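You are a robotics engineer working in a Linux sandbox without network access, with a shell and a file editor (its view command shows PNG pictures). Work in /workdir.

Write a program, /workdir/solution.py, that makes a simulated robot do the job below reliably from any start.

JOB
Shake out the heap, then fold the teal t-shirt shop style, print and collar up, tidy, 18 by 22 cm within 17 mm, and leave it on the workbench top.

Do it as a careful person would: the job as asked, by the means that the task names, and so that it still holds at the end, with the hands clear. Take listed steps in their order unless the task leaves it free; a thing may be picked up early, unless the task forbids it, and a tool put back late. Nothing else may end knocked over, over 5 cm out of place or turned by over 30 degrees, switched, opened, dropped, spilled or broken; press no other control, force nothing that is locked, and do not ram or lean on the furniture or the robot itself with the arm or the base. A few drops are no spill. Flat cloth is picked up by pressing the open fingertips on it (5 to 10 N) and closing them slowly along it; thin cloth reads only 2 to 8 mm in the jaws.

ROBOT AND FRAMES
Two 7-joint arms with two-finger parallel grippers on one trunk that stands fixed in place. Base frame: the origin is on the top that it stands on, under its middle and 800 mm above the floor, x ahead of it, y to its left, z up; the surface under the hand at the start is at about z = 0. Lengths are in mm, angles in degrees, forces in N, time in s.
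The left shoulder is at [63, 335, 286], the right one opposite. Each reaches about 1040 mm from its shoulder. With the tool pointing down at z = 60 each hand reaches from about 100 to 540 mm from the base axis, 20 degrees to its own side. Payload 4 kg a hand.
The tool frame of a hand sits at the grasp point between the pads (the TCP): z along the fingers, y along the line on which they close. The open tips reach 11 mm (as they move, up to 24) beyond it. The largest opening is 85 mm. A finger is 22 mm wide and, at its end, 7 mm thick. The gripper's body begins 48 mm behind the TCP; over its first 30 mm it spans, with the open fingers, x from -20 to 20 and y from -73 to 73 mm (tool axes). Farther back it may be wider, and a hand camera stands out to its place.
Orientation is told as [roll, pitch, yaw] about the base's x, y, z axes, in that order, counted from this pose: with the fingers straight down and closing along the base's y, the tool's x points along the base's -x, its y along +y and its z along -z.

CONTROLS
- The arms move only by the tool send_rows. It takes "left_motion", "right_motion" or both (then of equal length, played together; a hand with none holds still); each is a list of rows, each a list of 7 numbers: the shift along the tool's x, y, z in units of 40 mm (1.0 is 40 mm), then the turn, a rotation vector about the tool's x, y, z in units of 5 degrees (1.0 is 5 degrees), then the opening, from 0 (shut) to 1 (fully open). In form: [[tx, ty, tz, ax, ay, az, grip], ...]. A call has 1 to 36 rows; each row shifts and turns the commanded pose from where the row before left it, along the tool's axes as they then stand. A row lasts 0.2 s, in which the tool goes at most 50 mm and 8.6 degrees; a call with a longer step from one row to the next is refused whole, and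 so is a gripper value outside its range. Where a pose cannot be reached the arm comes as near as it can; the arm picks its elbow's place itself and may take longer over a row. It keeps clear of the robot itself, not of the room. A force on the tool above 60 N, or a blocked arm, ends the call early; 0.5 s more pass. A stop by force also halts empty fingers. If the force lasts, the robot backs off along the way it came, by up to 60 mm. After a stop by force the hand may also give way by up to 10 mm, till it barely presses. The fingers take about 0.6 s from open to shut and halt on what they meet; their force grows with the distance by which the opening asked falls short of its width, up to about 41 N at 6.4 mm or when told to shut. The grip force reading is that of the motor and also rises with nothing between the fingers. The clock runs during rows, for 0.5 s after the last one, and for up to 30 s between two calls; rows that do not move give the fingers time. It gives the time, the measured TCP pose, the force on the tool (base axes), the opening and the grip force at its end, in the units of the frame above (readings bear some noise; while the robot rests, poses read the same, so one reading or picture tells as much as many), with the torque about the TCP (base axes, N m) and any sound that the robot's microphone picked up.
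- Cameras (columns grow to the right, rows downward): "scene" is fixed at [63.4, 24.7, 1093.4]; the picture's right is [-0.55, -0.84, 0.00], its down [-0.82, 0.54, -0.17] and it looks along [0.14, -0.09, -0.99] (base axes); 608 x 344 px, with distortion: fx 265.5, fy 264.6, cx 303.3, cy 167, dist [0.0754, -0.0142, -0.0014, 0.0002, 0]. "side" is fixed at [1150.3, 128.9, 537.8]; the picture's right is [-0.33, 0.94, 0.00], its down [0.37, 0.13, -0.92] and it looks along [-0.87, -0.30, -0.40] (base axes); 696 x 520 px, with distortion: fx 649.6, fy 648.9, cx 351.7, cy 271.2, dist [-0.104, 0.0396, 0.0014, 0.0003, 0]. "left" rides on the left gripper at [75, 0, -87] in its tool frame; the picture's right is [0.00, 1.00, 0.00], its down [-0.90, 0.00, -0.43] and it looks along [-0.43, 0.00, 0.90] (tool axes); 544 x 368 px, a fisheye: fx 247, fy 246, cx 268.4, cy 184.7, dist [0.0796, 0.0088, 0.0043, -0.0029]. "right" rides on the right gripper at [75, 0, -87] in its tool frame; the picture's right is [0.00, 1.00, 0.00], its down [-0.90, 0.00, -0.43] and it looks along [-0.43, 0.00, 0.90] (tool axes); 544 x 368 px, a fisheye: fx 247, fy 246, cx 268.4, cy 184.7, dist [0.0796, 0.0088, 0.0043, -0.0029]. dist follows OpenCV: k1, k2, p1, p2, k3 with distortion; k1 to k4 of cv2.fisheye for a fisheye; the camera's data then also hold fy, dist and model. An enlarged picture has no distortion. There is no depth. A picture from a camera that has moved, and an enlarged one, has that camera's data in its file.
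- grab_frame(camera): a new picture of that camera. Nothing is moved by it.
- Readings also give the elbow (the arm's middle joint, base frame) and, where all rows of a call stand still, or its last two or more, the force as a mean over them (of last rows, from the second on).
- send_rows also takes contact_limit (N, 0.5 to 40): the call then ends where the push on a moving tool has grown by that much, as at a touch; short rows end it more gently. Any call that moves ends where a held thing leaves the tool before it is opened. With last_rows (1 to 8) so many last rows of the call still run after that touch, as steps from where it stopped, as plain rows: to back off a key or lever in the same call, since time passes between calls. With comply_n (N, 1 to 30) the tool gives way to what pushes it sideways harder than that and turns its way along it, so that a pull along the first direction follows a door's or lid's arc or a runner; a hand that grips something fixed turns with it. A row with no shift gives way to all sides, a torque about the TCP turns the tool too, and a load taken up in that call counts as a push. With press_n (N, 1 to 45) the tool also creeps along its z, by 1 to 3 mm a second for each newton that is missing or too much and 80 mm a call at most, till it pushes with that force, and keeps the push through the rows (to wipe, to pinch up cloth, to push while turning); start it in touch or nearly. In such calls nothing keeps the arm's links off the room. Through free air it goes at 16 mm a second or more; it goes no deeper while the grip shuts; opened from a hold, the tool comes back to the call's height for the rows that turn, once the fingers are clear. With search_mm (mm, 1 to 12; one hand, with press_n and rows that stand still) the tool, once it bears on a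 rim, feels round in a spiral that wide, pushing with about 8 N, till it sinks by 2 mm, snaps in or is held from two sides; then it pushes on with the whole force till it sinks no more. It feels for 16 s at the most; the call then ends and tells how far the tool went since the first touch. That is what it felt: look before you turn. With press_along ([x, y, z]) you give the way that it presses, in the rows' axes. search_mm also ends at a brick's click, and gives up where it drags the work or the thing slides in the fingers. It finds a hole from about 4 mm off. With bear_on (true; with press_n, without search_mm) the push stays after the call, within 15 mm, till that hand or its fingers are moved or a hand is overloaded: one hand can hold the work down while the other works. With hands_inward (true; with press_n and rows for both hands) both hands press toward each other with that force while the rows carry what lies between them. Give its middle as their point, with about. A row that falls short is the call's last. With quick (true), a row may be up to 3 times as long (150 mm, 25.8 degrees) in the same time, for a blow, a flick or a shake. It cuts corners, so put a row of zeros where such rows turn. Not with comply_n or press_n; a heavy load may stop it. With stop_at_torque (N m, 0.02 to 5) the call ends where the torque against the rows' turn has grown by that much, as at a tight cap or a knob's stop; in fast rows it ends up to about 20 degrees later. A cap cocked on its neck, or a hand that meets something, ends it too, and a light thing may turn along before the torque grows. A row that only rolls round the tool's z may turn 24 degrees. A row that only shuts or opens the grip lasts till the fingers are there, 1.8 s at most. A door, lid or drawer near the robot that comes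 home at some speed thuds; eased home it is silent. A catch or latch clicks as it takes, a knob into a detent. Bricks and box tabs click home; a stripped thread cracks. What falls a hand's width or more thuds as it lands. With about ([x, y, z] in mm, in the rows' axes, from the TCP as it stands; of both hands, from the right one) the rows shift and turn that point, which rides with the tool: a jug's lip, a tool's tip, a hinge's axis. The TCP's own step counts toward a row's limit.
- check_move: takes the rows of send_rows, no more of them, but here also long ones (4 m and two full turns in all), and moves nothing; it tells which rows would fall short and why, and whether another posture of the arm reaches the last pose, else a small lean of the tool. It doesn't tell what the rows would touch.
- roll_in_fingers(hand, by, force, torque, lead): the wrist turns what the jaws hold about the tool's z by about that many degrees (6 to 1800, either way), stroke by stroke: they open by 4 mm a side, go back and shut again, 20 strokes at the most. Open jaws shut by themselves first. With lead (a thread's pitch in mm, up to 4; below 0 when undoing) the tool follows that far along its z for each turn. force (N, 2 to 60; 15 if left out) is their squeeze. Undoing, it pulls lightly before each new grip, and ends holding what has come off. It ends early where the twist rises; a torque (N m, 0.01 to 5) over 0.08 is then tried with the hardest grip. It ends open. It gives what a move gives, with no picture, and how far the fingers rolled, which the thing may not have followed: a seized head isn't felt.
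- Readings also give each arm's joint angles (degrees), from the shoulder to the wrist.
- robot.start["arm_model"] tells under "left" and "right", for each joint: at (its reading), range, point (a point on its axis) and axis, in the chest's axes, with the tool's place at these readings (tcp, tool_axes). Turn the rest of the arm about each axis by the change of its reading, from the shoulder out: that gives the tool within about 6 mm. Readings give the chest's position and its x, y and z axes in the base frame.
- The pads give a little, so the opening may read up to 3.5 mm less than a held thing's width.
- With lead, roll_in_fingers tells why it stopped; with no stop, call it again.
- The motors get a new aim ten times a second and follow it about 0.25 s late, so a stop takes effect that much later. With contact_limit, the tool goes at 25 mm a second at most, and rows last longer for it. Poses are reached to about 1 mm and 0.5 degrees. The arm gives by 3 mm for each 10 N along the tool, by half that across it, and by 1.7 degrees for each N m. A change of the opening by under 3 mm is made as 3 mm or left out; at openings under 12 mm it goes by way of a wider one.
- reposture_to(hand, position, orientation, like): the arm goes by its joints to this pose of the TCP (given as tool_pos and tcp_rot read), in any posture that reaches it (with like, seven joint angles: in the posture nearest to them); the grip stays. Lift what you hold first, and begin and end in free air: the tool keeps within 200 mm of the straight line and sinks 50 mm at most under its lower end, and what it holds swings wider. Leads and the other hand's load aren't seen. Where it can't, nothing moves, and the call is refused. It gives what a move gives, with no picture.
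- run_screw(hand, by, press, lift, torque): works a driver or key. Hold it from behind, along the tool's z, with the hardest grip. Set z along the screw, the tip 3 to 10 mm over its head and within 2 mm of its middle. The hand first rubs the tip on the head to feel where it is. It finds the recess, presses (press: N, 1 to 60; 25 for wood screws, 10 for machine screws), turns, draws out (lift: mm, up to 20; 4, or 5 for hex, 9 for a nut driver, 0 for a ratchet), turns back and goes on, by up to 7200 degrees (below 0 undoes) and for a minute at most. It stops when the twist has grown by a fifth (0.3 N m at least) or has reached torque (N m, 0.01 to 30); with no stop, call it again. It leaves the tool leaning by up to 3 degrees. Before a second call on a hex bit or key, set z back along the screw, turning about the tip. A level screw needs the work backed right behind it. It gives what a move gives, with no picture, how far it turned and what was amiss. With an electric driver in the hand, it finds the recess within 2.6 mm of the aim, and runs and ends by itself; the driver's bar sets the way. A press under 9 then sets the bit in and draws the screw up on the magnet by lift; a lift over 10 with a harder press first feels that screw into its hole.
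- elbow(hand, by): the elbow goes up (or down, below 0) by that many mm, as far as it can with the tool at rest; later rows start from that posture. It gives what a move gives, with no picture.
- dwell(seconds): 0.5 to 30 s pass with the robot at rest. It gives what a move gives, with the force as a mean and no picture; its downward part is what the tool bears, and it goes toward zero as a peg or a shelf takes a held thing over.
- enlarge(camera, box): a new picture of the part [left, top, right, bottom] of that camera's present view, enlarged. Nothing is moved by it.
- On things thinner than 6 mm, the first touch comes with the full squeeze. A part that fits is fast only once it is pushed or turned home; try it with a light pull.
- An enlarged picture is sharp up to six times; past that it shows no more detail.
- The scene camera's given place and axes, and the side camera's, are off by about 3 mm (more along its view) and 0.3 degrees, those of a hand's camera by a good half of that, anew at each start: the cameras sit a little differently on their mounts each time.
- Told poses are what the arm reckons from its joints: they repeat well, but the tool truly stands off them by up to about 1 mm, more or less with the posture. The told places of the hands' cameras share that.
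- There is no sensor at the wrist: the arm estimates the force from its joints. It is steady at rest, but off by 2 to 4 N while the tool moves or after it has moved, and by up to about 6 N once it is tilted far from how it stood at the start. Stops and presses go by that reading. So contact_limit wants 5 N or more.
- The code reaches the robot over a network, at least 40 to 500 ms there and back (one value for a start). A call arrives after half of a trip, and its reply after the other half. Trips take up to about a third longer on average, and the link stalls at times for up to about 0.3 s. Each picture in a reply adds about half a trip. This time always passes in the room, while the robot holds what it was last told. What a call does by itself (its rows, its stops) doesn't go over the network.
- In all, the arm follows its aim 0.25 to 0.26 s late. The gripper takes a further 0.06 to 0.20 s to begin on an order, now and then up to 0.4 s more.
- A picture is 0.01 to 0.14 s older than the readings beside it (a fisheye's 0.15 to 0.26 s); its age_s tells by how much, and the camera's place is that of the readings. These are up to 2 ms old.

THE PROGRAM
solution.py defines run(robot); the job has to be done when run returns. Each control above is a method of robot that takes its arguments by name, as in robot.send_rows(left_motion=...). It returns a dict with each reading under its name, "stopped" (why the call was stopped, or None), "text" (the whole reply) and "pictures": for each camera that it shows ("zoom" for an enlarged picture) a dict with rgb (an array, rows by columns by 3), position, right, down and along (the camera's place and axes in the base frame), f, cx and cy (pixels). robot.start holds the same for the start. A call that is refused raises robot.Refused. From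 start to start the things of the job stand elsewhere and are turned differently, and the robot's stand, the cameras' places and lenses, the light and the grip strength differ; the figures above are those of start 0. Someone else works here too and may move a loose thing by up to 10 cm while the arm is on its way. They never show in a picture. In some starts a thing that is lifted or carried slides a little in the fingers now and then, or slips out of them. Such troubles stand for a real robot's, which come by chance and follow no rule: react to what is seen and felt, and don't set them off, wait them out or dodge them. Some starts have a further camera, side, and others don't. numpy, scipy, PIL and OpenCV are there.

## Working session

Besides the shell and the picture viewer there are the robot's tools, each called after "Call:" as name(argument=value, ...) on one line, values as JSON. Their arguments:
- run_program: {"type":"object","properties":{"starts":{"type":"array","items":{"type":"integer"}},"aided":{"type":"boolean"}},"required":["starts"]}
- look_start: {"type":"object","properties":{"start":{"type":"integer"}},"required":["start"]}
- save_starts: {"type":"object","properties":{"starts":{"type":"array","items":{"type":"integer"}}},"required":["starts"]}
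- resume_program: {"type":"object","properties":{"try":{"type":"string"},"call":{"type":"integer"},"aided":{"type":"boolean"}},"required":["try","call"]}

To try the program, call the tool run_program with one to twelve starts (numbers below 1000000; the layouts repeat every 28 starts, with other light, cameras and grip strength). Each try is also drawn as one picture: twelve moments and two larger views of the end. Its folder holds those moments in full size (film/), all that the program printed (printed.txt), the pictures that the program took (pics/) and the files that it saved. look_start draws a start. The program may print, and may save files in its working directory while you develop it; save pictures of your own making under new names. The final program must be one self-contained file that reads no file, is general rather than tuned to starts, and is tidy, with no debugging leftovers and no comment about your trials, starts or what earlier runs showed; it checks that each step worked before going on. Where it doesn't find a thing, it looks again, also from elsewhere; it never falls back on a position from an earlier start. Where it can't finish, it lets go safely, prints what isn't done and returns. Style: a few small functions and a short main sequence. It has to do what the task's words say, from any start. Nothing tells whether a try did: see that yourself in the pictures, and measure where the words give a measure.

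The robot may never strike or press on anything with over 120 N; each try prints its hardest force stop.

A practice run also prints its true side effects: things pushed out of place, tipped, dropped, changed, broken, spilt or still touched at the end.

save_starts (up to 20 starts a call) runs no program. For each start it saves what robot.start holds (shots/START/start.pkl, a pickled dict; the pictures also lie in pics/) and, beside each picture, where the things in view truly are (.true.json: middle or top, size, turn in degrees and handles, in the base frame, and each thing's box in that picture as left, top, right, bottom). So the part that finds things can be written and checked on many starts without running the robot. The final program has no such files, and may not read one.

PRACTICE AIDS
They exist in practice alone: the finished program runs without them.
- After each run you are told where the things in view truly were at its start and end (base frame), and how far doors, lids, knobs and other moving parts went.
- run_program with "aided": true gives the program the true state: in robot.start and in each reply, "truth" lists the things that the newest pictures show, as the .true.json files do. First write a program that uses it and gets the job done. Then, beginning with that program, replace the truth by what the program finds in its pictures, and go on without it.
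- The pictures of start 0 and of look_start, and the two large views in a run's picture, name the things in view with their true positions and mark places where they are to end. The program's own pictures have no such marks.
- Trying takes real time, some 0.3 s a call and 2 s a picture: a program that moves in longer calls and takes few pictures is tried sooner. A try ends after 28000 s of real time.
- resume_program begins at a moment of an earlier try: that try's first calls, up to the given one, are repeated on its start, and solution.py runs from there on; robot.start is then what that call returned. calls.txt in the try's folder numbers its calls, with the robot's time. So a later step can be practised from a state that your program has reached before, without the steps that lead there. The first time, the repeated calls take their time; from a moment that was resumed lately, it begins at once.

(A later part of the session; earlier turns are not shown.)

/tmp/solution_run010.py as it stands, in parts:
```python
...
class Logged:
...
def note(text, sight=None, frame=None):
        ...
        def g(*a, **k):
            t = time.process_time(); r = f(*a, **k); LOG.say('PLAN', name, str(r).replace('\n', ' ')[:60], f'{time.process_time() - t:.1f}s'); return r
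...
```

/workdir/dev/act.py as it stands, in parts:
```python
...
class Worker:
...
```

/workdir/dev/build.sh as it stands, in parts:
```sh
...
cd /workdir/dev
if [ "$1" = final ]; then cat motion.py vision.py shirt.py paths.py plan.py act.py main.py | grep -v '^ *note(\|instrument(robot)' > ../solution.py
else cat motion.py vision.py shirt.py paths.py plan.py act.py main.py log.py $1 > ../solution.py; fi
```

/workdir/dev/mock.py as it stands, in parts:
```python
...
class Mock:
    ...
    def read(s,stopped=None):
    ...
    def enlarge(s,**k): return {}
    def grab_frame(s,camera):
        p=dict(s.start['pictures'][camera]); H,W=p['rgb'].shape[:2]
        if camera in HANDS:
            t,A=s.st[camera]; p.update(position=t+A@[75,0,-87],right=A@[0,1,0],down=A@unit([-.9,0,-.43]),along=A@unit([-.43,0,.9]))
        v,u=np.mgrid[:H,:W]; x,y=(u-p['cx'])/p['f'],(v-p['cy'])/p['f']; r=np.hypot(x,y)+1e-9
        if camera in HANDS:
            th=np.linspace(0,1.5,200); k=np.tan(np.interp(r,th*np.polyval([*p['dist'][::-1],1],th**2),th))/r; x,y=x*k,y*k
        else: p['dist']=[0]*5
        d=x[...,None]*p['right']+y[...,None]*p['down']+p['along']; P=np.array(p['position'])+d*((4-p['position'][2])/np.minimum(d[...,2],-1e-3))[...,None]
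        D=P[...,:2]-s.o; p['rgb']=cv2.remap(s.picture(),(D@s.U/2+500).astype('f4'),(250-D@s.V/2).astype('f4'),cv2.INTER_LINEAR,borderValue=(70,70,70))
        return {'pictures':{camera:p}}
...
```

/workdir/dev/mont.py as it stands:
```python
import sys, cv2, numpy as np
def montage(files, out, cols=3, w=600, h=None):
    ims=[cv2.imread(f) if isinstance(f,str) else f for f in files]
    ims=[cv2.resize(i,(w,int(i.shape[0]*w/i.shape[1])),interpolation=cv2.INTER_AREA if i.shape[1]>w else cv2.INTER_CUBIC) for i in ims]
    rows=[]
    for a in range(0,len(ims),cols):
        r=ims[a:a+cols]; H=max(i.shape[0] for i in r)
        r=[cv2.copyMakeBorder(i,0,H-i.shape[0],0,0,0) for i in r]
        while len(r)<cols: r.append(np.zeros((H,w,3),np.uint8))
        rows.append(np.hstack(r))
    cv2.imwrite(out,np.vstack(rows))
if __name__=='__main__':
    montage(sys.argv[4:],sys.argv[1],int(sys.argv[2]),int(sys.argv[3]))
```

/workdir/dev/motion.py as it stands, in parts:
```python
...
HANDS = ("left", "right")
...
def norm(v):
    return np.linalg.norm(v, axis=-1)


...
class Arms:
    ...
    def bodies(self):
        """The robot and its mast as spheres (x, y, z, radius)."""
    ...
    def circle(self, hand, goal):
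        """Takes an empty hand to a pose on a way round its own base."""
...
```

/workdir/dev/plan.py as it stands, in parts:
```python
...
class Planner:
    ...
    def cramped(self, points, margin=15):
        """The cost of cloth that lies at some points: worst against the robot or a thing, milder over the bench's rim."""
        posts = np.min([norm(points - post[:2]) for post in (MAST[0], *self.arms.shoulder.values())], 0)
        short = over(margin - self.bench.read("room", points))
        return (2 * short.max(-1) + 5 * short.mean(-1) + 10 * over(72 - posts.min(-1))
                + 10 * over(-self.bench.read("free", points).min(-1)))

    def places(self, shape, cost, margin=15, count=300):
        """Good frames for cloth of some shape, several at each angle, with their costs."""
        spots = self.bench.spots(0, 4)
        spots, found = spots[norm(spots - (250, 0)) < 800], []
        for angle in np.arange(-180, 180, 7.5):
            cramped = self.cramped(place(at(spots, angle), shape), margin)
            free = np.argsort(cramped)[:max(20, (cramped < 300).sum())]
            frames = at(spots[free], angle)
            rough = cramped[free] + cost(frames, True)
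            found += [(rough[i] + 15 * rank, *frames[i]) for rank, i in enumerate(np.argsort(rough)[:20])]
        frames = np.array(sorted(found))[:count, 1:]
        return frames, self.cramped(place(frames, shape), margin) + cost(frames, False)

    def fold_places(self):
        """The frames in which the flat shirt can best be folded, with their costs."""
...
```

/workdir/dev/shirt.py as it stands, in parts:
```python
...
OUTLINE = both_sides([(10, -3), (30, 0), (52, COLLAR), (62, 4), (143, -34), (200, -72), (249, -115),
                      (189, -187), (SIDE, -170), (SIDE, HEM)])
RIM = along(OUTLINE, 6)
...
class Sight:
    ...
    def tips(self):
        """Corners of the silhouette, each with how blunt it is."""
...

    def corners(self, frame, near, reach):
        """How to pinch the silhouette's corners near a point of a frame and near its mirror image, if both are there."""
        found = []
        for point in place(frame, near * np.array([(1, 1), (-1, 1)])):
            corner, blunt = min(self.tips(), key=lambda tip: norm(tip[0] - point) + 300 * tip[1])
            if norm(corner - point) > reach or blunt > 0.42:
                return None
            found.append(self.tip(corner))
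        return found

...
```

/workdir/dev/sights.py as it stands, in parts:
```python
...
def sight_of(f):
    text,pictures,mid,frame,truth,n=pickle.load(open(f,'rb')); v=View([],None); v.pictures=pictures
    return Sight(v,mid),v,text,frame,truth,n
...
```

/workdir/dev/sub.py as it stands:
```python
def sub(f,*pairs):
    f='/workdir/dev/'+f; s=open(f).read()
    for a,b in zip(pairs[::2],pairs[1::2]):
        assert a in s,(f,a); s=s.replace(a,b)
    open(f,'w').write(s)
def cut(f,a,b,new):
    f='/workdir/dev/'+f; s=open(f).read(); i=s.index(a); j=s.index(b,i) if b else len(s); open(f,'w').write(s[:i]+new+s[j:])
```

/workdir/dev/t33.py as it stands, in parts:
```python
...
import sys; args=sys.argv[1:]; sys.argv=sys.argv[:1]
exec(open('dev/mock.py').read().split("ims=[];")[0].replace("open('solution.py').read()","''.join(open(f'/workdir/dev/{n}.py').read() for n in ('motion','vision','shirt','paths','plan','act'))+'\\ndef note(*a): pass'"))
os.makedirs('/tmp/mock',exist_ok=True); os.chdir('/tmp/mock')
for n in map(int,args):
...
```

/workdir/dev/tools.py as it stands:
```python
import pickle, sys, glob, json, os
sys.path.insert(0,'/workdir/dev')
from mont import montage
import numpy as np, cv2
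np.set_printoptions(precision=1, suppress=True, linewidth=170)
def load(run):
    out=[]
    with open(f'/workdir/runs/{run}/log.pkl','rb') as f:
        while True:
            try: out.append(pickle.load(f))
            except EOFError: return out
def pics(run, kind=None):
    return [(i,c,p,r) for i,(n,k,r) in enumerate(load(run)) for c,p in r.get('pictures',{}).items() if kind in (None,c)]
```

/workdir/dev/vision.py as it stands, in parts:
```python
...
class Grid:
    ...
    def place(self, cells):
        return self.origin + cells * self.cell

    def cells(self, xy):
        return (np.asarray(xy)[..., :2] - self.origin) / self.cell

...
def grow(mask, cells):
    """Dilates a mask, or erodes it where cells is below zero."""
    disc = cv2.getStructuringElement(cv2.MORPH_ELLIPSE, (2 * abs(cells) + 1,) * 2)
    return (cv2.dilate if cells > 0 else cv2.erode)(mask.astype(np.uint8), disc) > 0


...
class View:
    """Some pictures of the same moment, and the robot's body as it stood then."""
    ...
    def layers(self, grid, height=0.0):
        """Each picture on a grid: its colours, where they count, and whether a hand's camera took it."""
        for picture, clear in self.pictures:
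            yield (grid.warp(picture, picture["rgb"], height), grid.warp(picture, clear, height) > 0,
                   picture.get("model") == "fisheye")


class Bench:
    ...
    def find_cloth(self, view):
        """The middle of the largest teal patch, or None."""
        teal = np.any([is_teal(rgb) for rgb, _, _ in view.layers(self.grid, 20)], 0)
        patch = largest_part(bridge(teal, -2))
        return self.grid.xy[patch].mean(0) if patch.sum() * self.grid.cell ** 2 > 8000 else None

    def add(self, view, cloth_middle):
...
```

```bash
cd /workdir && cat dev/close.py dev/sights.py dev/t28.py
```

```text
from sights import *
# args: cols half run:index[:camidx] ... shirt-frame aligned raw view from one hand camera
cols,half=int(sys.argv[1]),float(sys.argv[2]); ims=[]
for a in sys.argv[3:]:
    run,i,*rest=a.split(':'); f=sorted(glob.glob(f'runs/{run}/sight*.pkl'))[int(i)]
    s,v,text,frame,truth,n=sight_of(f); cy=float(rest[0]) if rest else -200; asp=float(rest[1]) if len(rest)>1 else 1
    x,y=np.meshgrid(np.arange(-half,half,1.),np.arange(cy+half*asp,cy-half*asp,-1.)); P=at(place(frame,np.stack([x,y],-1).reshape(-1,2)).reshape(x.shape+(2,)),4)
    im=np.zeros(x.shape+(3,),np.uint8); order=sorted(v.pictures,key=lambda pc:(pc[0].get('model')=='fisheye',cv2.remap(pc[1],project(pc[0],P).astype('f4'),None,0).sum()))
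    for p,c in order:
        m=project(p,P).astype('f4'); k=cv2.remap(c,m,None,0)>0; im[k]=cv2.remap(p['rgb'],m,None,cv2.INTER_CUBIC)[k]
    im=np.clip(im[...,::-1]*(125/np.median(im[...,1][is_teal(im)])),0,255).astype(np.uint8).copy()
    for q in along(OUTLINE,14): cv2.circle(im,(int(q[0]+half),int(cy+half*asp-q[1])),1,(0,0,255),-1)
    for k,q in enumerate(truth['own_corners'] if truth else []):
        w=within(frame,np.array(q)[None])[0]; c=(int(w[0]+half),int(cy+half*asp-w[1])); cv2.circle(im,c,4,(255,0,255),-1); cv2.putText(im,f'{k}:{q[2]:.0f}',(c[0]+5,c[1]),0,0.5,(255,0,255),1)
    cv2.putText(im,f"{run[9:]} #{n}",(4,22),0,0.7,(0,255,255),2); ims.append(im)
montage(ims,'v/a.png',cols,min(1700//cols,int(2*half)))
from tools import *
exec(''.join(open(f'dev/{n}.py').read() for n in ('motion','vision','shirt')))
def sight_of(f):
    text,pictures,mid,frame,truth,n=pickle.load(open(f,'rb')); v=View([],None); v.pictures=pictures
    return Sight(v,mid),v,text,frame,truth,n
def draw(f,half=330,overlay=True):
    s,v,text,frame,truth,n=sight_of(f)
    g=Grid(s.middle,2*half,2*half/400); acc=np.zeros((g.count,g.count,3)); w=np.zeros((g.count,g.count,1))
    for (rgb,clear,_),(p,_) in zip(v.layers(g,4),v.pictures):
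        k=clear[...,None]*(1 if p.get('model')=='fisheye' else .01); acc+=k*rgb; w+=k
    im=(acc/(w+1e-9)).astype(np.uint8)[...,::-1].copy()
    if overlay and frame is not None and not text.startswith('rect'):
        pts=along(OUTLINE,12); m=np.abs(s.depth_at(place(frame,pts)))<8
        for q,k in zip(g.cells(place(frame,pts)),m): cv2.circle(im,tuple(q.astype(int)),1,(0,255,0) if k else (0,0,255),-1)
    im=np.ascontiguousarray(np.rot90(im[::-1]))
    words=text.split()
    t=(f"{words[3]} f{words[7]}" if words[0]=='area' else text[5:17])+(f" o{truth.get('lies_open')} z{truth['top_z']:.0f}" if truth else '')
    cv2.putText(im,f"{f.split('start')[1].split('/')[0]} #{n} {t}",(4,22),0,0.7,(0,255,255),2)
    return im
if __name__=='__main__':
    cols=int(sys.argv[1]); ims=[]
    for run in sys.argv[2:]:
        run,_,sel=run.partition(':'); fs=sorted(glob.glob(f'runs/{run}/sight*.pkl'))
        if sel: fs=eval(f'fs[{sel}]')
        row=[draw(f) for f in fs]; ims+=row+[np.zeros_like(row[0])]*(-len(row)%cols)
    montage(ims,'v/a.png',cols,1700//cols)
# planned and actual creases
from sights import *
import re
Y=(-60,-110,-200,-300,-390)
def edges(s,frame):
    r=within(frame,s.rim); return np.array([[f(r[np.abs(r[:,1]-y)<5,0]) for y in Y] for f in (np.min,np.max)])
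for run in sys.argv[1:]:
    via={int(m[0]):eval(m[1]) for m in re.findall(r'NOTE #(\d+) \S+ fold cost \d+ own \d+ via (.*)',open(f'runs/{run}/log.txt').read())}
    S=[sight_of(f) for f in sorted(glob.glob(f'runs/{run}/sight*.pkl'))[-8:]]
    for a,b in zip(S,S[1:]):
        if a[5] not in via or 'made 2' in a[2] or 'made 3' in b[2] or 'rect' not in b[2]: continue
        v=np.array(sorted(via[a[5]],key=lambda p:-p[0][1])); side=np.sign(v[0,0,0]); pull=abs(v[0,1,0]-v[0,0,0]); e=edges(b[0],b[3]); crease=abs(v[1,1,0]+v[1,2,0]-side*9)/2-pull
        if 'made 1' in b[2]:
            moved=side*within(a[3],place(b[3],[(0,-110),(0,-390)]))[:,0]
            print(run[4:].ljust(8),'1st pull',pull,'grips',np.abs(v[:,0,0]),v[1,0,1],'moved',moved.round(),'crease',crease,'got',(side*e[int(side>0)]).round())
        else:
            e0=edges(a[0],a[3]); print(run[4:].ljust(8),'   2nd grips',np.abs(v[:,0,0]),v[1,0,1],'planned width',(crease-side*e0[int(side<0)]).round(),'got',(e[1]-e[0]).round())
```

```bash
cd /workdir && python3 dev/t28.py $(for s in 13 19 20 4 15 18 22 16 6 8 2; do echo 014_start$s; done); rm -f v/a.png; python3 dev/close.py 6 260 $(for s in 19 22 4 16 6 8; do echo 014_start$s:-4; done) $(for s in 19 22 4 16 6 8; do echo 014_start$s:-3; done) $(for s in 19 22 4 16 6 8; do echo 014_start$s:-2; done)
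```

```text
start13  1st pull 0 grips [162 126] -389 moved [ 2. -2.] crease 85.0 got [85. 82. 82. 86. 84.]
start13     2nd grips [199 125] -396 planned width [176. 173. 172. 176. 174.] got [183. 181. 186. 188. 179.]
start19  1st pull 0 grips [185 128] -391 moved [ 1. -1.] crease 85.0 got [105. 101.  97.  90.  91.]
start19     2nd grips [175 126] -395 planned width [189. 185. 180. 173. 174.] got [180. 179. 179. 174. 180.]
start20  1st pull 0 grips [182 122] -390 moved [-2.  1.] crease 85.0 got [93. 92. 93. 96. 96.]
start20     2nd grips [178 124] -391 planned width [172. 170. 172. 175. 175.] got [176. 172. 170. 170. 172.]
start4   1st pull 65 grips [150 119] -382 moved [47. 51.] crease 77.5 got [94. 92. 94. 96. 93.]
start4      2nd grips [218 126] -391 planned width [173. 171. 173. 175. 173.] got [178. 176. 177. 179. 175.]
start15  1st pull 65 grips [179 128] -385 moved [46. 53.] crease 77.5 got [84. 83. 83. 84. 81.]
start15     2nd grips [177 124] -375 planned width [176. 175. 175. 176. 173.] got [173. 170. 171. 176. 173.]
start18  1st pull 65 grips [176 125] -388 moved [49. 57.] crease 77.5 got [86. 87. 87. 90. 87.]
start18     2nd grips [210 123] -389 planned width [171. 172. 172. 175. 173.] got [177. 178. 178. 180. 180.]
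start22  1st pull 0 grips [137 134] -392 moved [-0.  1.] crease 85.0 got [105. 106. 110. 106.  98.]
start22     2nd grips [167 130] -395 planned width [177. 177. 181. 178. 170.] got [173. 172. 177. 176. 170.]
start16  1st pull 0 grips [162 124] -399 moved [ 0. -1.] crease 85.0 got [86. 85. 89. 91. 91.]
start16     2nd grips [181 127] -394 planned width [169. 168. 172. 174. 174.] got [182. 182. 184. 184. 178.]
start6   1st pull 0 grips [172 126] -393 moved [3. 3.] crease 85.0 got [80. 77. 79. 81. 81.]
start6      2nd grips [186 131] -380 planned width [174. 171. 173. 175. 174.] got [183. 180. 181. 180. 167.]
start8   1st pull 0 grips [175 131] -394 moved [ 1. -0.] crease 85.0 got [92. 78. 83. 86. 89.]
start8      2nd grips [178 128] -393 planned width [177. 164. 168. 171. 174.] got [190. 176. 181. 183. 182.]
```

View /workdir/v/a.png

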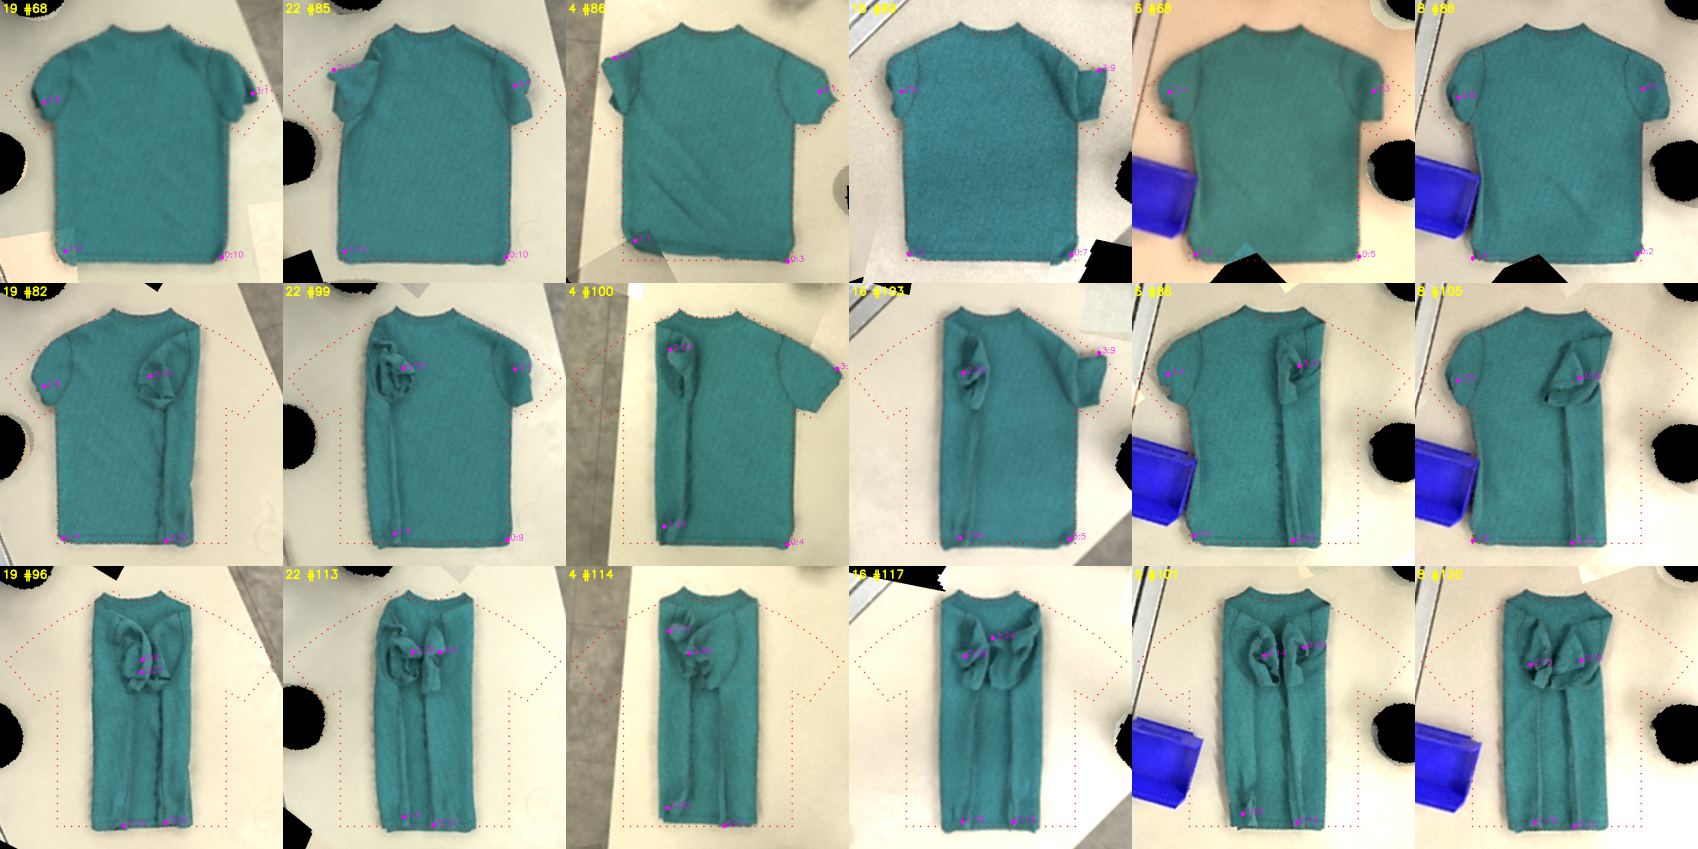

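```bash
cd /workdir && rm -f v/a.png; python3 dev/sights.py 6 014_start2:6: 014_start9; grep -h 'option\|sleeve hand\| body ' runs/014_start9/log.txt runs/014_start6/log.txt | cut -c1-120; grep -A12 '^#10[3-6] ' runs/014_start2/log.txt | grep -v NOTE | cut -c1-200 | head -16; grep -h TRUTH runs/014_start{13,19,20,4,15,18,22,16,6,8}/log.txt | awk '{print $2,$3,$4,$5}' | grep 'open=0.[23]' | awk -F'top=' '$2+0<60' | tr '\n' ';' | cut -c1-1200
```

```text
NOTE #12 t=31.5 body 0.05 low [-246. -186.] high [ -7. -11.]
NOTE #12 t=31.5 sleeve hand 7782 6745 best place [296. 120. -22.] 6481
NOTE #29 t=100.0 body 0.46 low [ -80. -416.] high [159.   9.]
NOTE #47 t=148.4 body 0.53 low [-247. -420.] high [220.  11.]
NOTE #66 t=211.1 body 0.72 low [-234. -425.] high [ 243. -106.]
NOTE #66 t=211.1 option 1 reach 23 lay 294 folding 6519 goal [296. 120. -22.]
NOTE #66 t=211.1 option -1 reach 1308 lay 1142 folding 7963 goal [392. 432. -30.]
NOTE #87 t=271.5 body 0.90 low [-201. -419.] high [195.  11.]
NOTE #87 t=271.5 option 1 reach 255 lay 376 folding 6531 goal [296. 120. -22.]
NOTE #87 t=271.5 option -1 reach 137 lay 1026 folding 7950 goal [392. 432. -30.]
NOTE #106 t=344.8 body 0.83 low [-198. -423.] high [149.  11.]
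NOTE #106 t=344.8 option 1 reach 540 lay 394 folding 6433 goal [296. 120. -22.]
NOTE #106 t=344.8 option -1 reach 128 lay 1008 folding 7943 goal [392. 432. -30.]
NOTE #106 t=344.8 sleeve hand 7734 6701 best place [296. 120. -22.] 6433
NOTE #129 t=423.2 body 0.40 low [ -48. -421.] high [188.  13.]
NOTE #148 t=473.4 body 0.40 low [-170. -423.] high [237. -37.]
NOTE #148 t=473.4 sleeve hand 7841 6808 best place [296. 120. -22.] 6540
NOTE #163 t=535.8 body 0.37 low [ -54. -421.] high [195.  26.]
NOTE #182 t=590.4 body 0.35 low [-156. -420.] high [237. -28.]
NOTE #182 t=590.4 sleeve hand 7904 6871 best place [296. 120. -22.] 6604
NOTE #197 t=650.3 body 0.46 low [-167. -422.] high [ 270. -271.]
NOTE #11 t=32.1 body 0.05 low [-242. -188.] high [-12. -10.]
NOTE #11 t=32.1 sleeve hand 2856 1448 best place [ 296. -192. -165.] 1211
NOTE #28 t=98.8 body 0.26 low [-207. -147.] high [232.  11.]
NOTE #47 t=148.6 body 0.72 low [-232. -420.] high [244. -93.]
NOTE #47 t=148.6 option 1 reach 23 lay 283 folding 1271 goal [ 296. -192. -165.]
NOTE #47 t=148.6 option -1 reach 1007 lay 1495 folding 1443 goal [ 320. -168. -158.]
NOTE #68 t=213.7 body 0.93 low [-210. -426.] high [198.   9.]
#103 send_rows t=333.7 real=1122 left_motion=7 contact_limit=6 STOP=stopped in row 5 (left hand): the force on the tool changed by as much as was asked; the commanded p
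     l p=[296.4, -16.8, 27.9] r=[0, -17, 158] F=[0.4, -0.3, 3.5] w=44.8 g=0.1 q=[48, 47, -3, 96, -7, 53, -24]
#104 send_rows t=335.6 real=1137 right_motion=7 contact_limit=6 STOP=stopped in row 5 (right hand): the force on the tool changed by as much as was asked; the commanded 
     r p=[158.6, 39.5, 27.2] r=[0, -3, -22] F=[1.0, -0.2, 3.1] w=44.4 g=0.4 q=[79, 37, 2, 118, 4, 26, 77]
#105 send_rows t=338.3 real=1165 left_motion=9 right_motion=9
     l p=[304.7, 2.2, 30.1] r=[0, -17, 158] F=[-0.3, -2.2, 5.1] w=7.1 g=3.4 q=[46, 46, -3, 98, -6, 52, -22]
     r p=[166.6, 59.0, 28.8] r=[0, -4, -22] F=[1.3, -3.1, 7.5] w=6.9 g=3.7 q=[79, 38, 2, 114, 5, 28, 77]
#106 send_rows t=341.4 real=1209 left_motion=13 right_motion=13 STOP=stopped in row 12 (right hand): the held thing left the tool; the commanded pose is now the measured
     l p=[370.0, 171.1, 181.3] r=[8, -17, 157] F=[0.8, -1.4, -0.1] w=3.2 g=27.7 q=[17, 26, -5, 101, -6, 70, 2]
     r p=[229.4, 207.8, 176.8] r=[35, 2, -21] F=[1.8, -0.2, -0.6] w=0.0 g=18.0 q=[71, 25, -2, 114, 6, 6, 80]
#107 send_rows t=343.2 real=1241 right_motion=4
     r p=[228.9, 207.4, 220.1] r=[35, 2, -21] F=[0.9, 1.9, -0.9] w=43.5 g=0.0 q=[70, 21, -4, 110, 6, 14, 80]
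#108 reposture_to t=348.3 real=1317 hand=right position=[314, -117, 354] like=[40, 7, 0, 91, 0, 87, 0]
     r p=[314.5, -116.6, 354.0] r=[0, -5, -140] F=[2.3, 1.4, -1.5] w=43.5 g=0.0 q=[40, 6, 0, 91, 0, 87, 1]
#109 send_rows t=350.9 real=1349 left_motion=9
     l p=[367.5, 167.5, 114.5] r=[0, 0, 158] F=[0.2, -0.2, 1.1] w=2.8 g=27.1 q=[23, 22, -6, 121, 4, 37, -10]
open=0.36 top=47.0 size=[104. 387.];open=0.3 top=34.0 size=[215. 179.];open=0.27 top=36.0 size=[211. 176.];open=0.36 top=51.0 size=[ 22.;open=0.28 top=38.0 size=[203. 161.];open=0.39 top=47.0 size=[411. 154.];open=0.28 top=37.0 size=[164. 207.];open=0.37 top=52.0 size=[ 40.;open=0.27 top=35.0 size=[206. 178.];open=0.27 top=35.0 size=[158. 202.];open=0.27 top=36.0 size=[210. 165.];open=0.28 top=50.0 size=[170. 211.];open=0.29 top=36.0 size=[183. 197.];open=0.39 top=43.0 size=[ 47.;open=0.26 top=46.0 size=[186. 205.];
```

View /workdir/v/a.png

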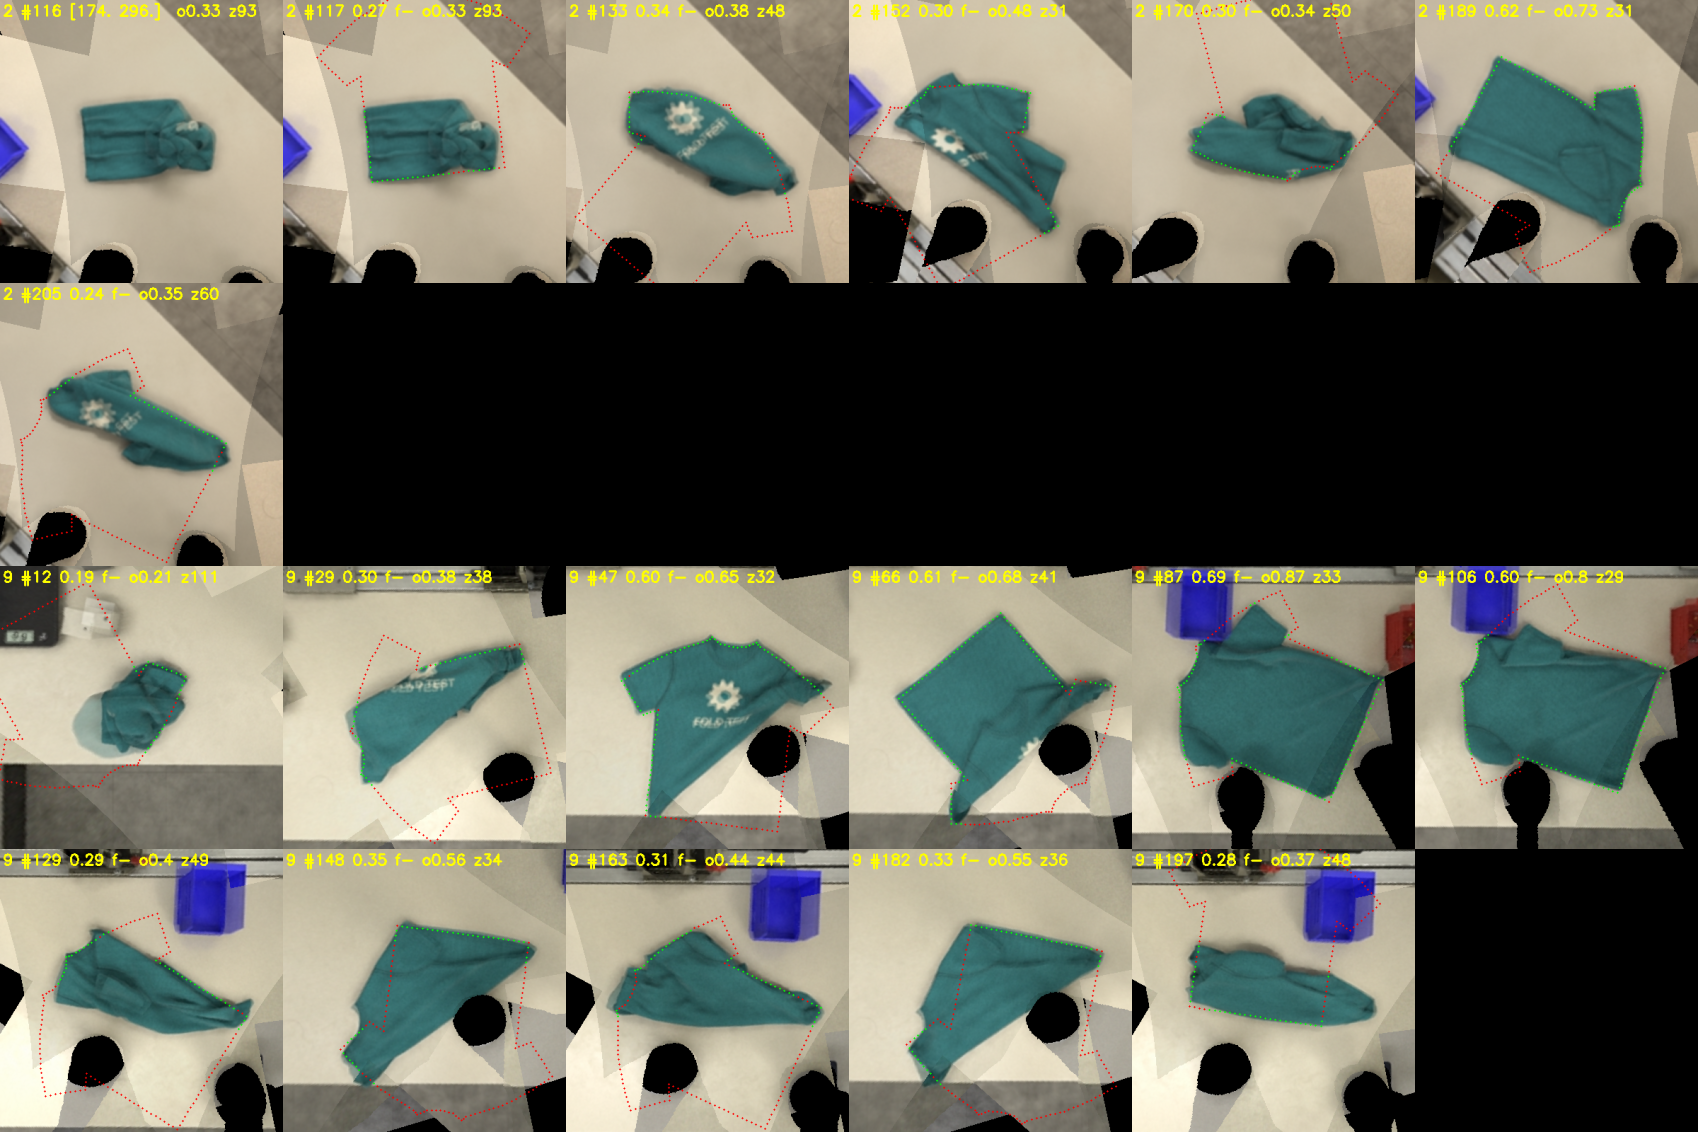

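```bash
cd /workdir && python3 - <<'E'
import sys; sys.path.insert(0,'dev')
from sub import *
sub('sights.py',"""    im=np.ascontiguousarray(np.rot90(im[::-1]))
""","""    if truth:
        for k,q in enumerate(truth['own_corners']): cv2.circle(im,tuple(g.cells(np.array(q)).astype(int)),5 if q[2]<7 else 8,((255,0,0),(255,160,0),(255,0,255),(0,120,255))[k],2)
    im=np.ascontiguousarray(np.rot90(im[::-1]))
""")
E
rm -f v/a.png; python3 dev/sights.py 6 014_start2:8: 014_start9:6: 012_start4:1:7 012_start6:3:9; for s in 2 9; do grep '^#' runs/014_start$s/log.txt | wc -l; done; python3 - <<'E'
import sys; sys.path.insert(0,'/workdir/dev')
from sights import *
for s in (13,19,20,4,15,18,22,16,6,8):
    t=pickle.load(open(sorted(glob.glob(f'runs/014_start{s}/sight*.pkl'))[-1],'rb'))[4]; print(s,t['top_z'],end='; ')
print({k:v for k,v in t.items() if k!='box'})
E
```

```text
207
199
13 34.0; 19 36.0; 20 38.0; 4 37.0; 15 35.0; 18 35.0; 22 36.0; 16 50.0; 6 36.0; 8 46.0; {'name': 'teal t-shirt', 'centre': [210.0, 131.0, 15.0], 'corners': [[323.0, 58.0, 11.0], [273.0, 257.0, 22.0], [99.0, 198.0, 2.0], [139.0, 29.0, 19.0]], 'top_z': 46.0, 'own_corners': [[160.0, 211.0, 11.0], [223.0, 215.0, 8.0], [260.0, 149.0, 18.0], [128.0, 75.0, 20.0]], 'lies_open': 0.26, 'neck': [195.0, 227.0, 28.0]}
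```

View /workdir/v/a.png

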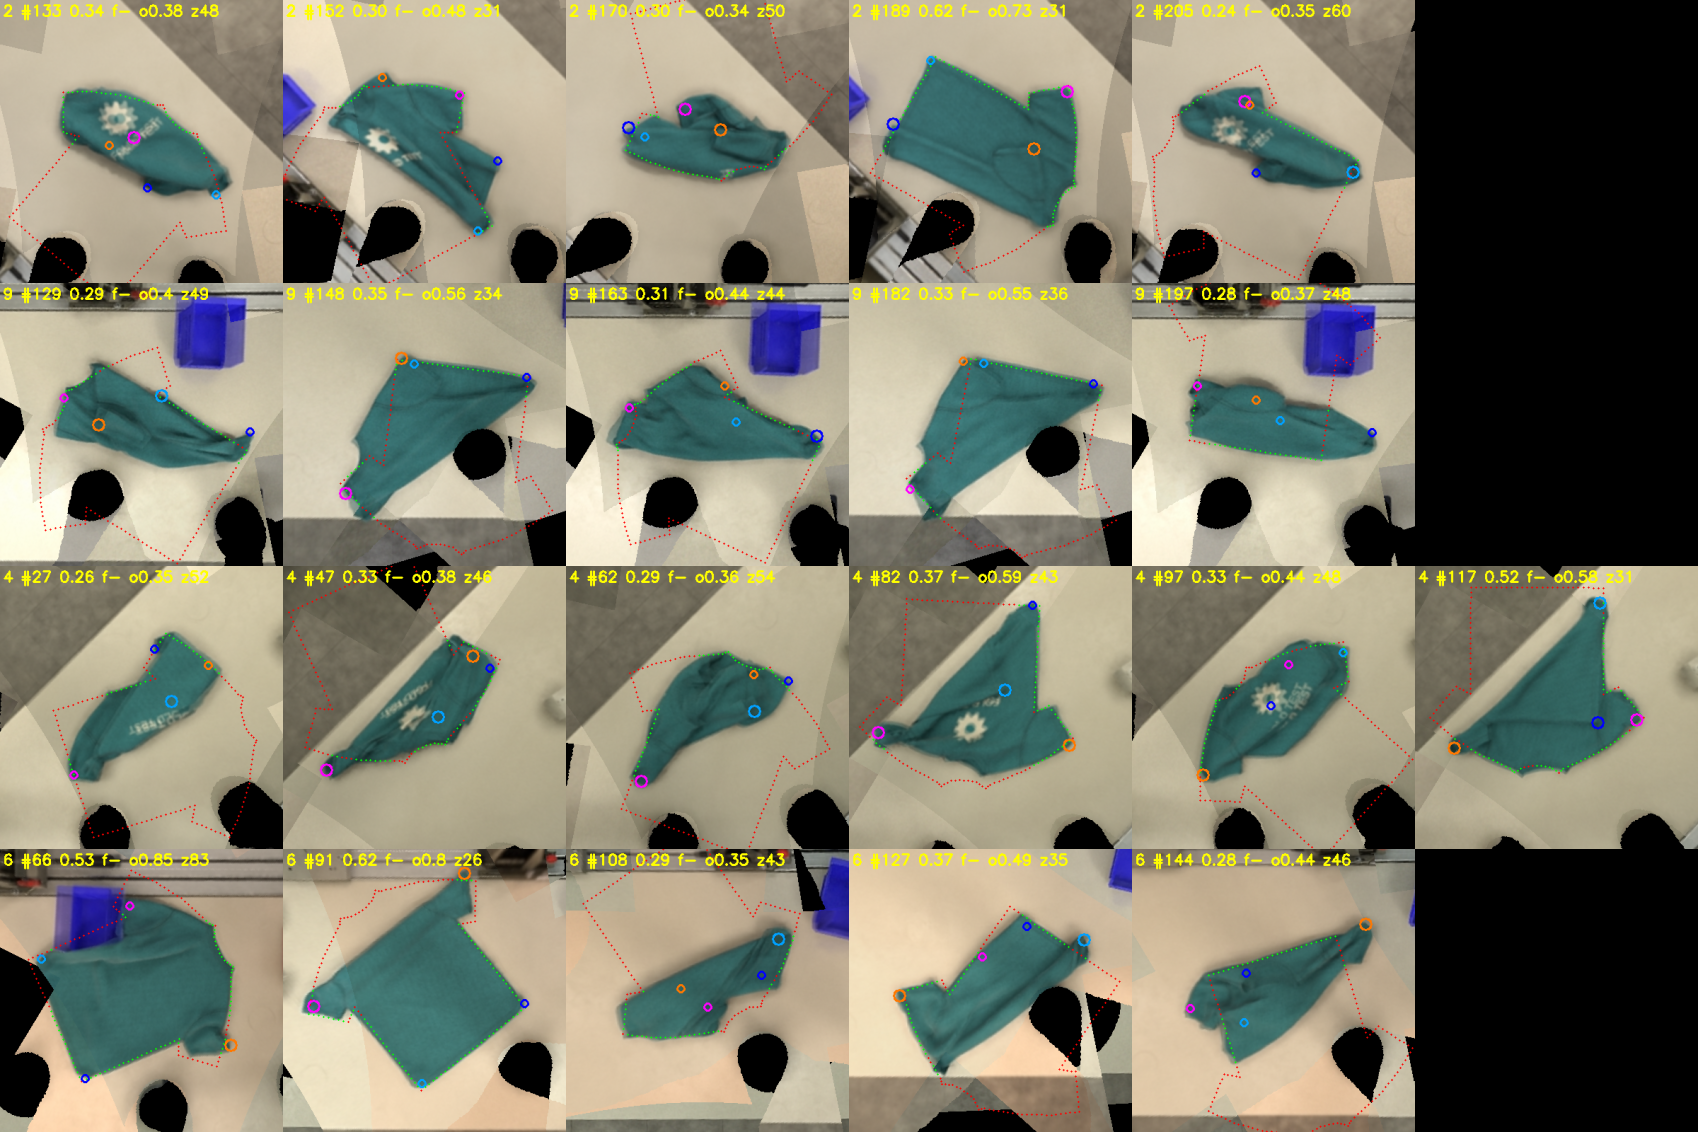

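```bash
cd /workdir && cat > dev/t34.py <<'E'
# replay a run's looks into a bench map: RUN[:number of views]; gives W (worker) for studies
from tools import *
exec(''.join(open(f'/workdir/dev/{n}.py').read() for n in ('motion','vision','shirt','paths','plan','act'))+'\ndef note(*a): pass')
def replay(run,count):
    L=load(run); R=type('R',(),{'start':L[0][2]})(); W=Worker(R); views=[View([R.start['pictures'][c] for c in ('scene',*HANDS)],W.arms.bodies())]; cur=[]
    for n,k,r in L[1:]+[('x',{},{})]:
        if n=='grab_frame' and k['camera']!='side': cur.append(r['pictures'][k['camera']]); continue
        if cur: views.append(View(cur,W.arms.bodies())); cur=[]
        if len(views)>=count: break
        W.arms.reading.update(r)
    c=W.bench.find_cloth(views[0]); cnt=np.zeros(W.bench.bare.shape); col=np.zeros(cnt.shape+(3,))
    for i in [0,2,1,*range(3,len(views))]:
        v=views[i]; c=W.bench.find_cloth(v) if i>1 else c; W.bench.add(v,c)
        for rgb,seen,close in v.layers(W.bench.grid): seen=grow(seen,-2); cnt+=seen; col+=seen[...,None]*rgb
    W.col=(col/(cnt[...,None]+1e-6))[...,::-1].astype(np.uint8); return W
def show(W,frames=()):
    B=W.bench; b=np.zeros(W.col.shape,np.uint8); b[B.maps['aloft']>0]=(90,40,0); b[B.maps['free']>0]=(200,120,0); b[B.maps['room']>0]=(255,255,255); out=[]
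    for x in (W.col.copy(),b):
        for f in frames: cv2.polylines(x,[B.grid.cells(place(np.array(f,float),OUTLINE)).astype(np.int32)],True,(0,0,255),1)
        out.append(cv2.resize(np.ascontiguousarray(np.rot90(x[::-1])[90:280,30:320]),None,fx=2,fy=2,interpolation=0))
    return out
if __name__=='__main__':
    ims=[]
    for a in sys.argv[1:]:
        run,_,k=a.partition(':'); W=replay(run,int(k or 3)); F,C=W.planner.fold_places(); f=F[np.argmin(C)]; print(a,f,C.min().round()); ims+=show(W,[f])
    montage(ims,'/workdir/v/a.png',4,425)
E
rm -f v/a.png; python3 dev/t34.py 014_start9:3 014_start9:8 014_start6:3 014_start8:3
```

```text
014_start9:3 [296.  120.  -22.5] 6481.0
014_start9:8 [ 392.   264.  -142.5] 5879.0
014_start6:3 [ 296. -192. -165.] 1211.0
014_start8:3 [ 296. -192. -165.] 1341.0
```

View /workdir/v/a.png

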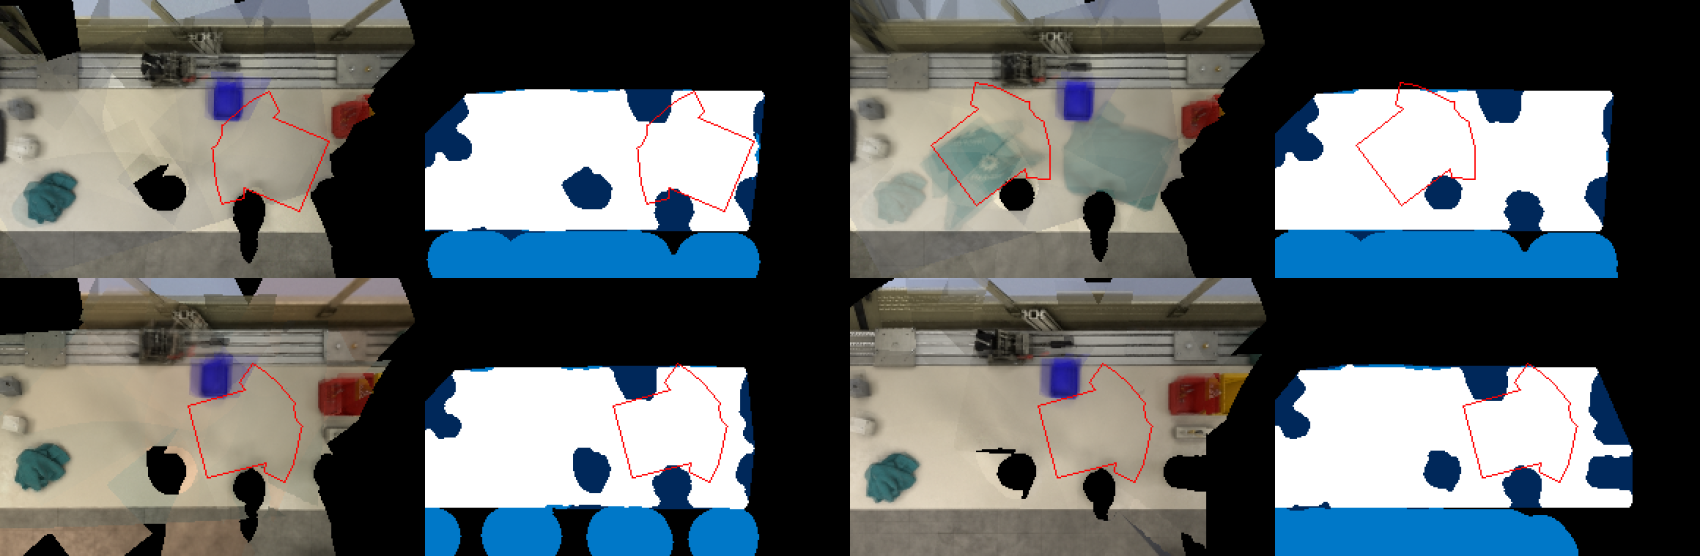

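```bash
cd /workdir && python3 - <<'E'
import sys; sys.path.insert(0,'dev')
from sub import *
sub('plan.py','[:max(20, (cramped < 300).sum())]','[:(cramped < 2 * cramped.min() + 700).sum()]')
sub('shirt.py','''    def corners(self, frame''','''    def cuff_likeness(self, point):
        """The share of a sleeve's outline that lies on the silhouette's edge, with its cuff's tip near a point."""
        frames = np.mgrid[-8:9:4, -8:9:4, :360:4].reshape(3, -1).T + np.append(point, 0)
        return max((np.abs(self.grid.read(self.depth, place(frames, CUFF * (side, 1)))) < 7).mean(-1).max()
                   for side in (1, -1))

    def corners(self, frame''',
'PRINT = ','CUFF = RIM[(RIM[:, 0] > 150) & (RIM[:, 1] > -215)] - OUTLINE[6]\nPRINT = ')
E
cat > dev/t35.py <<'E'
# cuff likeness of tips against the truth
from sights import *
rows=[]
for f in sorted(glob.glob('runs/01[0-4]_start*/sight*.pkl')):
    s,v,text,frame,truth,n=sight_of(f)
    if not truth or not text.startswith('area') or s.area>110000: continue
    own=np.array(truth['own_corners'])[:,:2]
    for p,b in s.tips():
        d=norm(own-p); rows.append((f[5:].replace('_start',':').replace('/sight','.')[:-4],s.area,s.cuff_likeness(p),b,d[2:].min(),d[:2].min(),norm(p-s.middle)))
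pickle.dump(rows,open('/tmp/t35.pkl','wb'))
E
(python3 dev/t35.py &  time python3 dev/t34.py 014_start9:3 014_start9:8 014_start4:3; wait); python3 - <<'E'
import pickle,numpy as np
R=pickle.load(open('/tmp/t35.pkl','rb')); A=np.array([r[1:] for r in R]); heap=np.array([r[0].endswith('.01') for r in R])
for name,m in (('heap',heap),('other',~heap)):
    print(name,m.sum())
    for lo in (.4,.5,.55,.6,.65,.7,.75,.8,.9):
        hi=lo+(.1 if lo in(.4,.8,.9) else .05); k=m&(A[:,1]>=lo)&(A[:,1]<hi+1e-9*(lo==.9)); print(f' {lo:.2f} n {k.sum()} cuff {(k&(A[:,3]<45)).sum()} near-cuff {(k&(A[:,3]>=45)&(A[:,3]<100)).sum()} hem {(k&(A[:,4]<45)&(A[:,3]>=45)).sum()}')
E
```

```text
014_start9:3 [ 296. -216. -165.] 1334.0
014_start9:8 [ 296. -216. -165.] 1326.0
014_start4:3 [ 440. -336. -135.] 125.0
heap 338
 0.40 n 2 cuff 0 near-cuff 1 hem 1
 0.50 n 92 cuff 3 near-cuff 80 hem 21
 0.55 n 104 cuff 0 near-cuff 92 hem 24
 0.60 n 27 cuff 4 near-cuff 23 hem 0
 0.65 n 55 cuff 37 near-cuff 18 hem 0
 0.70 n 29 cuff 25 near-cuff 4 hem 0
 0.75 n 26 cuff 24 near-cuff 2 hem 0
 0.80 n 3 cuff 3 near-cuff 0 hem 0
 0.90 n 0 cuff 0 near-cuff 0 hem 0
other 1256
 0.40 n 240 cuff 18 near-cuff 31 hem 13
 0.50 n 349 cuff 85 near-cuff 100 hem 23
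 0.55 n 209 cuff 71 near-cuff 55 hem 38
 0.60 n 113 cuff 39 near-cuff 32 hem 14
 0.65 n 130 cuff 34 near-cuff 39 hem 23
 0.70 n 90 cuff 17 near-cuff 7 hem 54
 0.75 n 70 cuff 14 near-cuff 6 hem 45
 0.80 n 26 cuff 5 near-cuff 4 hem 13
 0.90 n 29 cuff 27 near-cuff 1 hem 0
real	1m51.555s
user	1m44.176s
sys	0m2.037s
```

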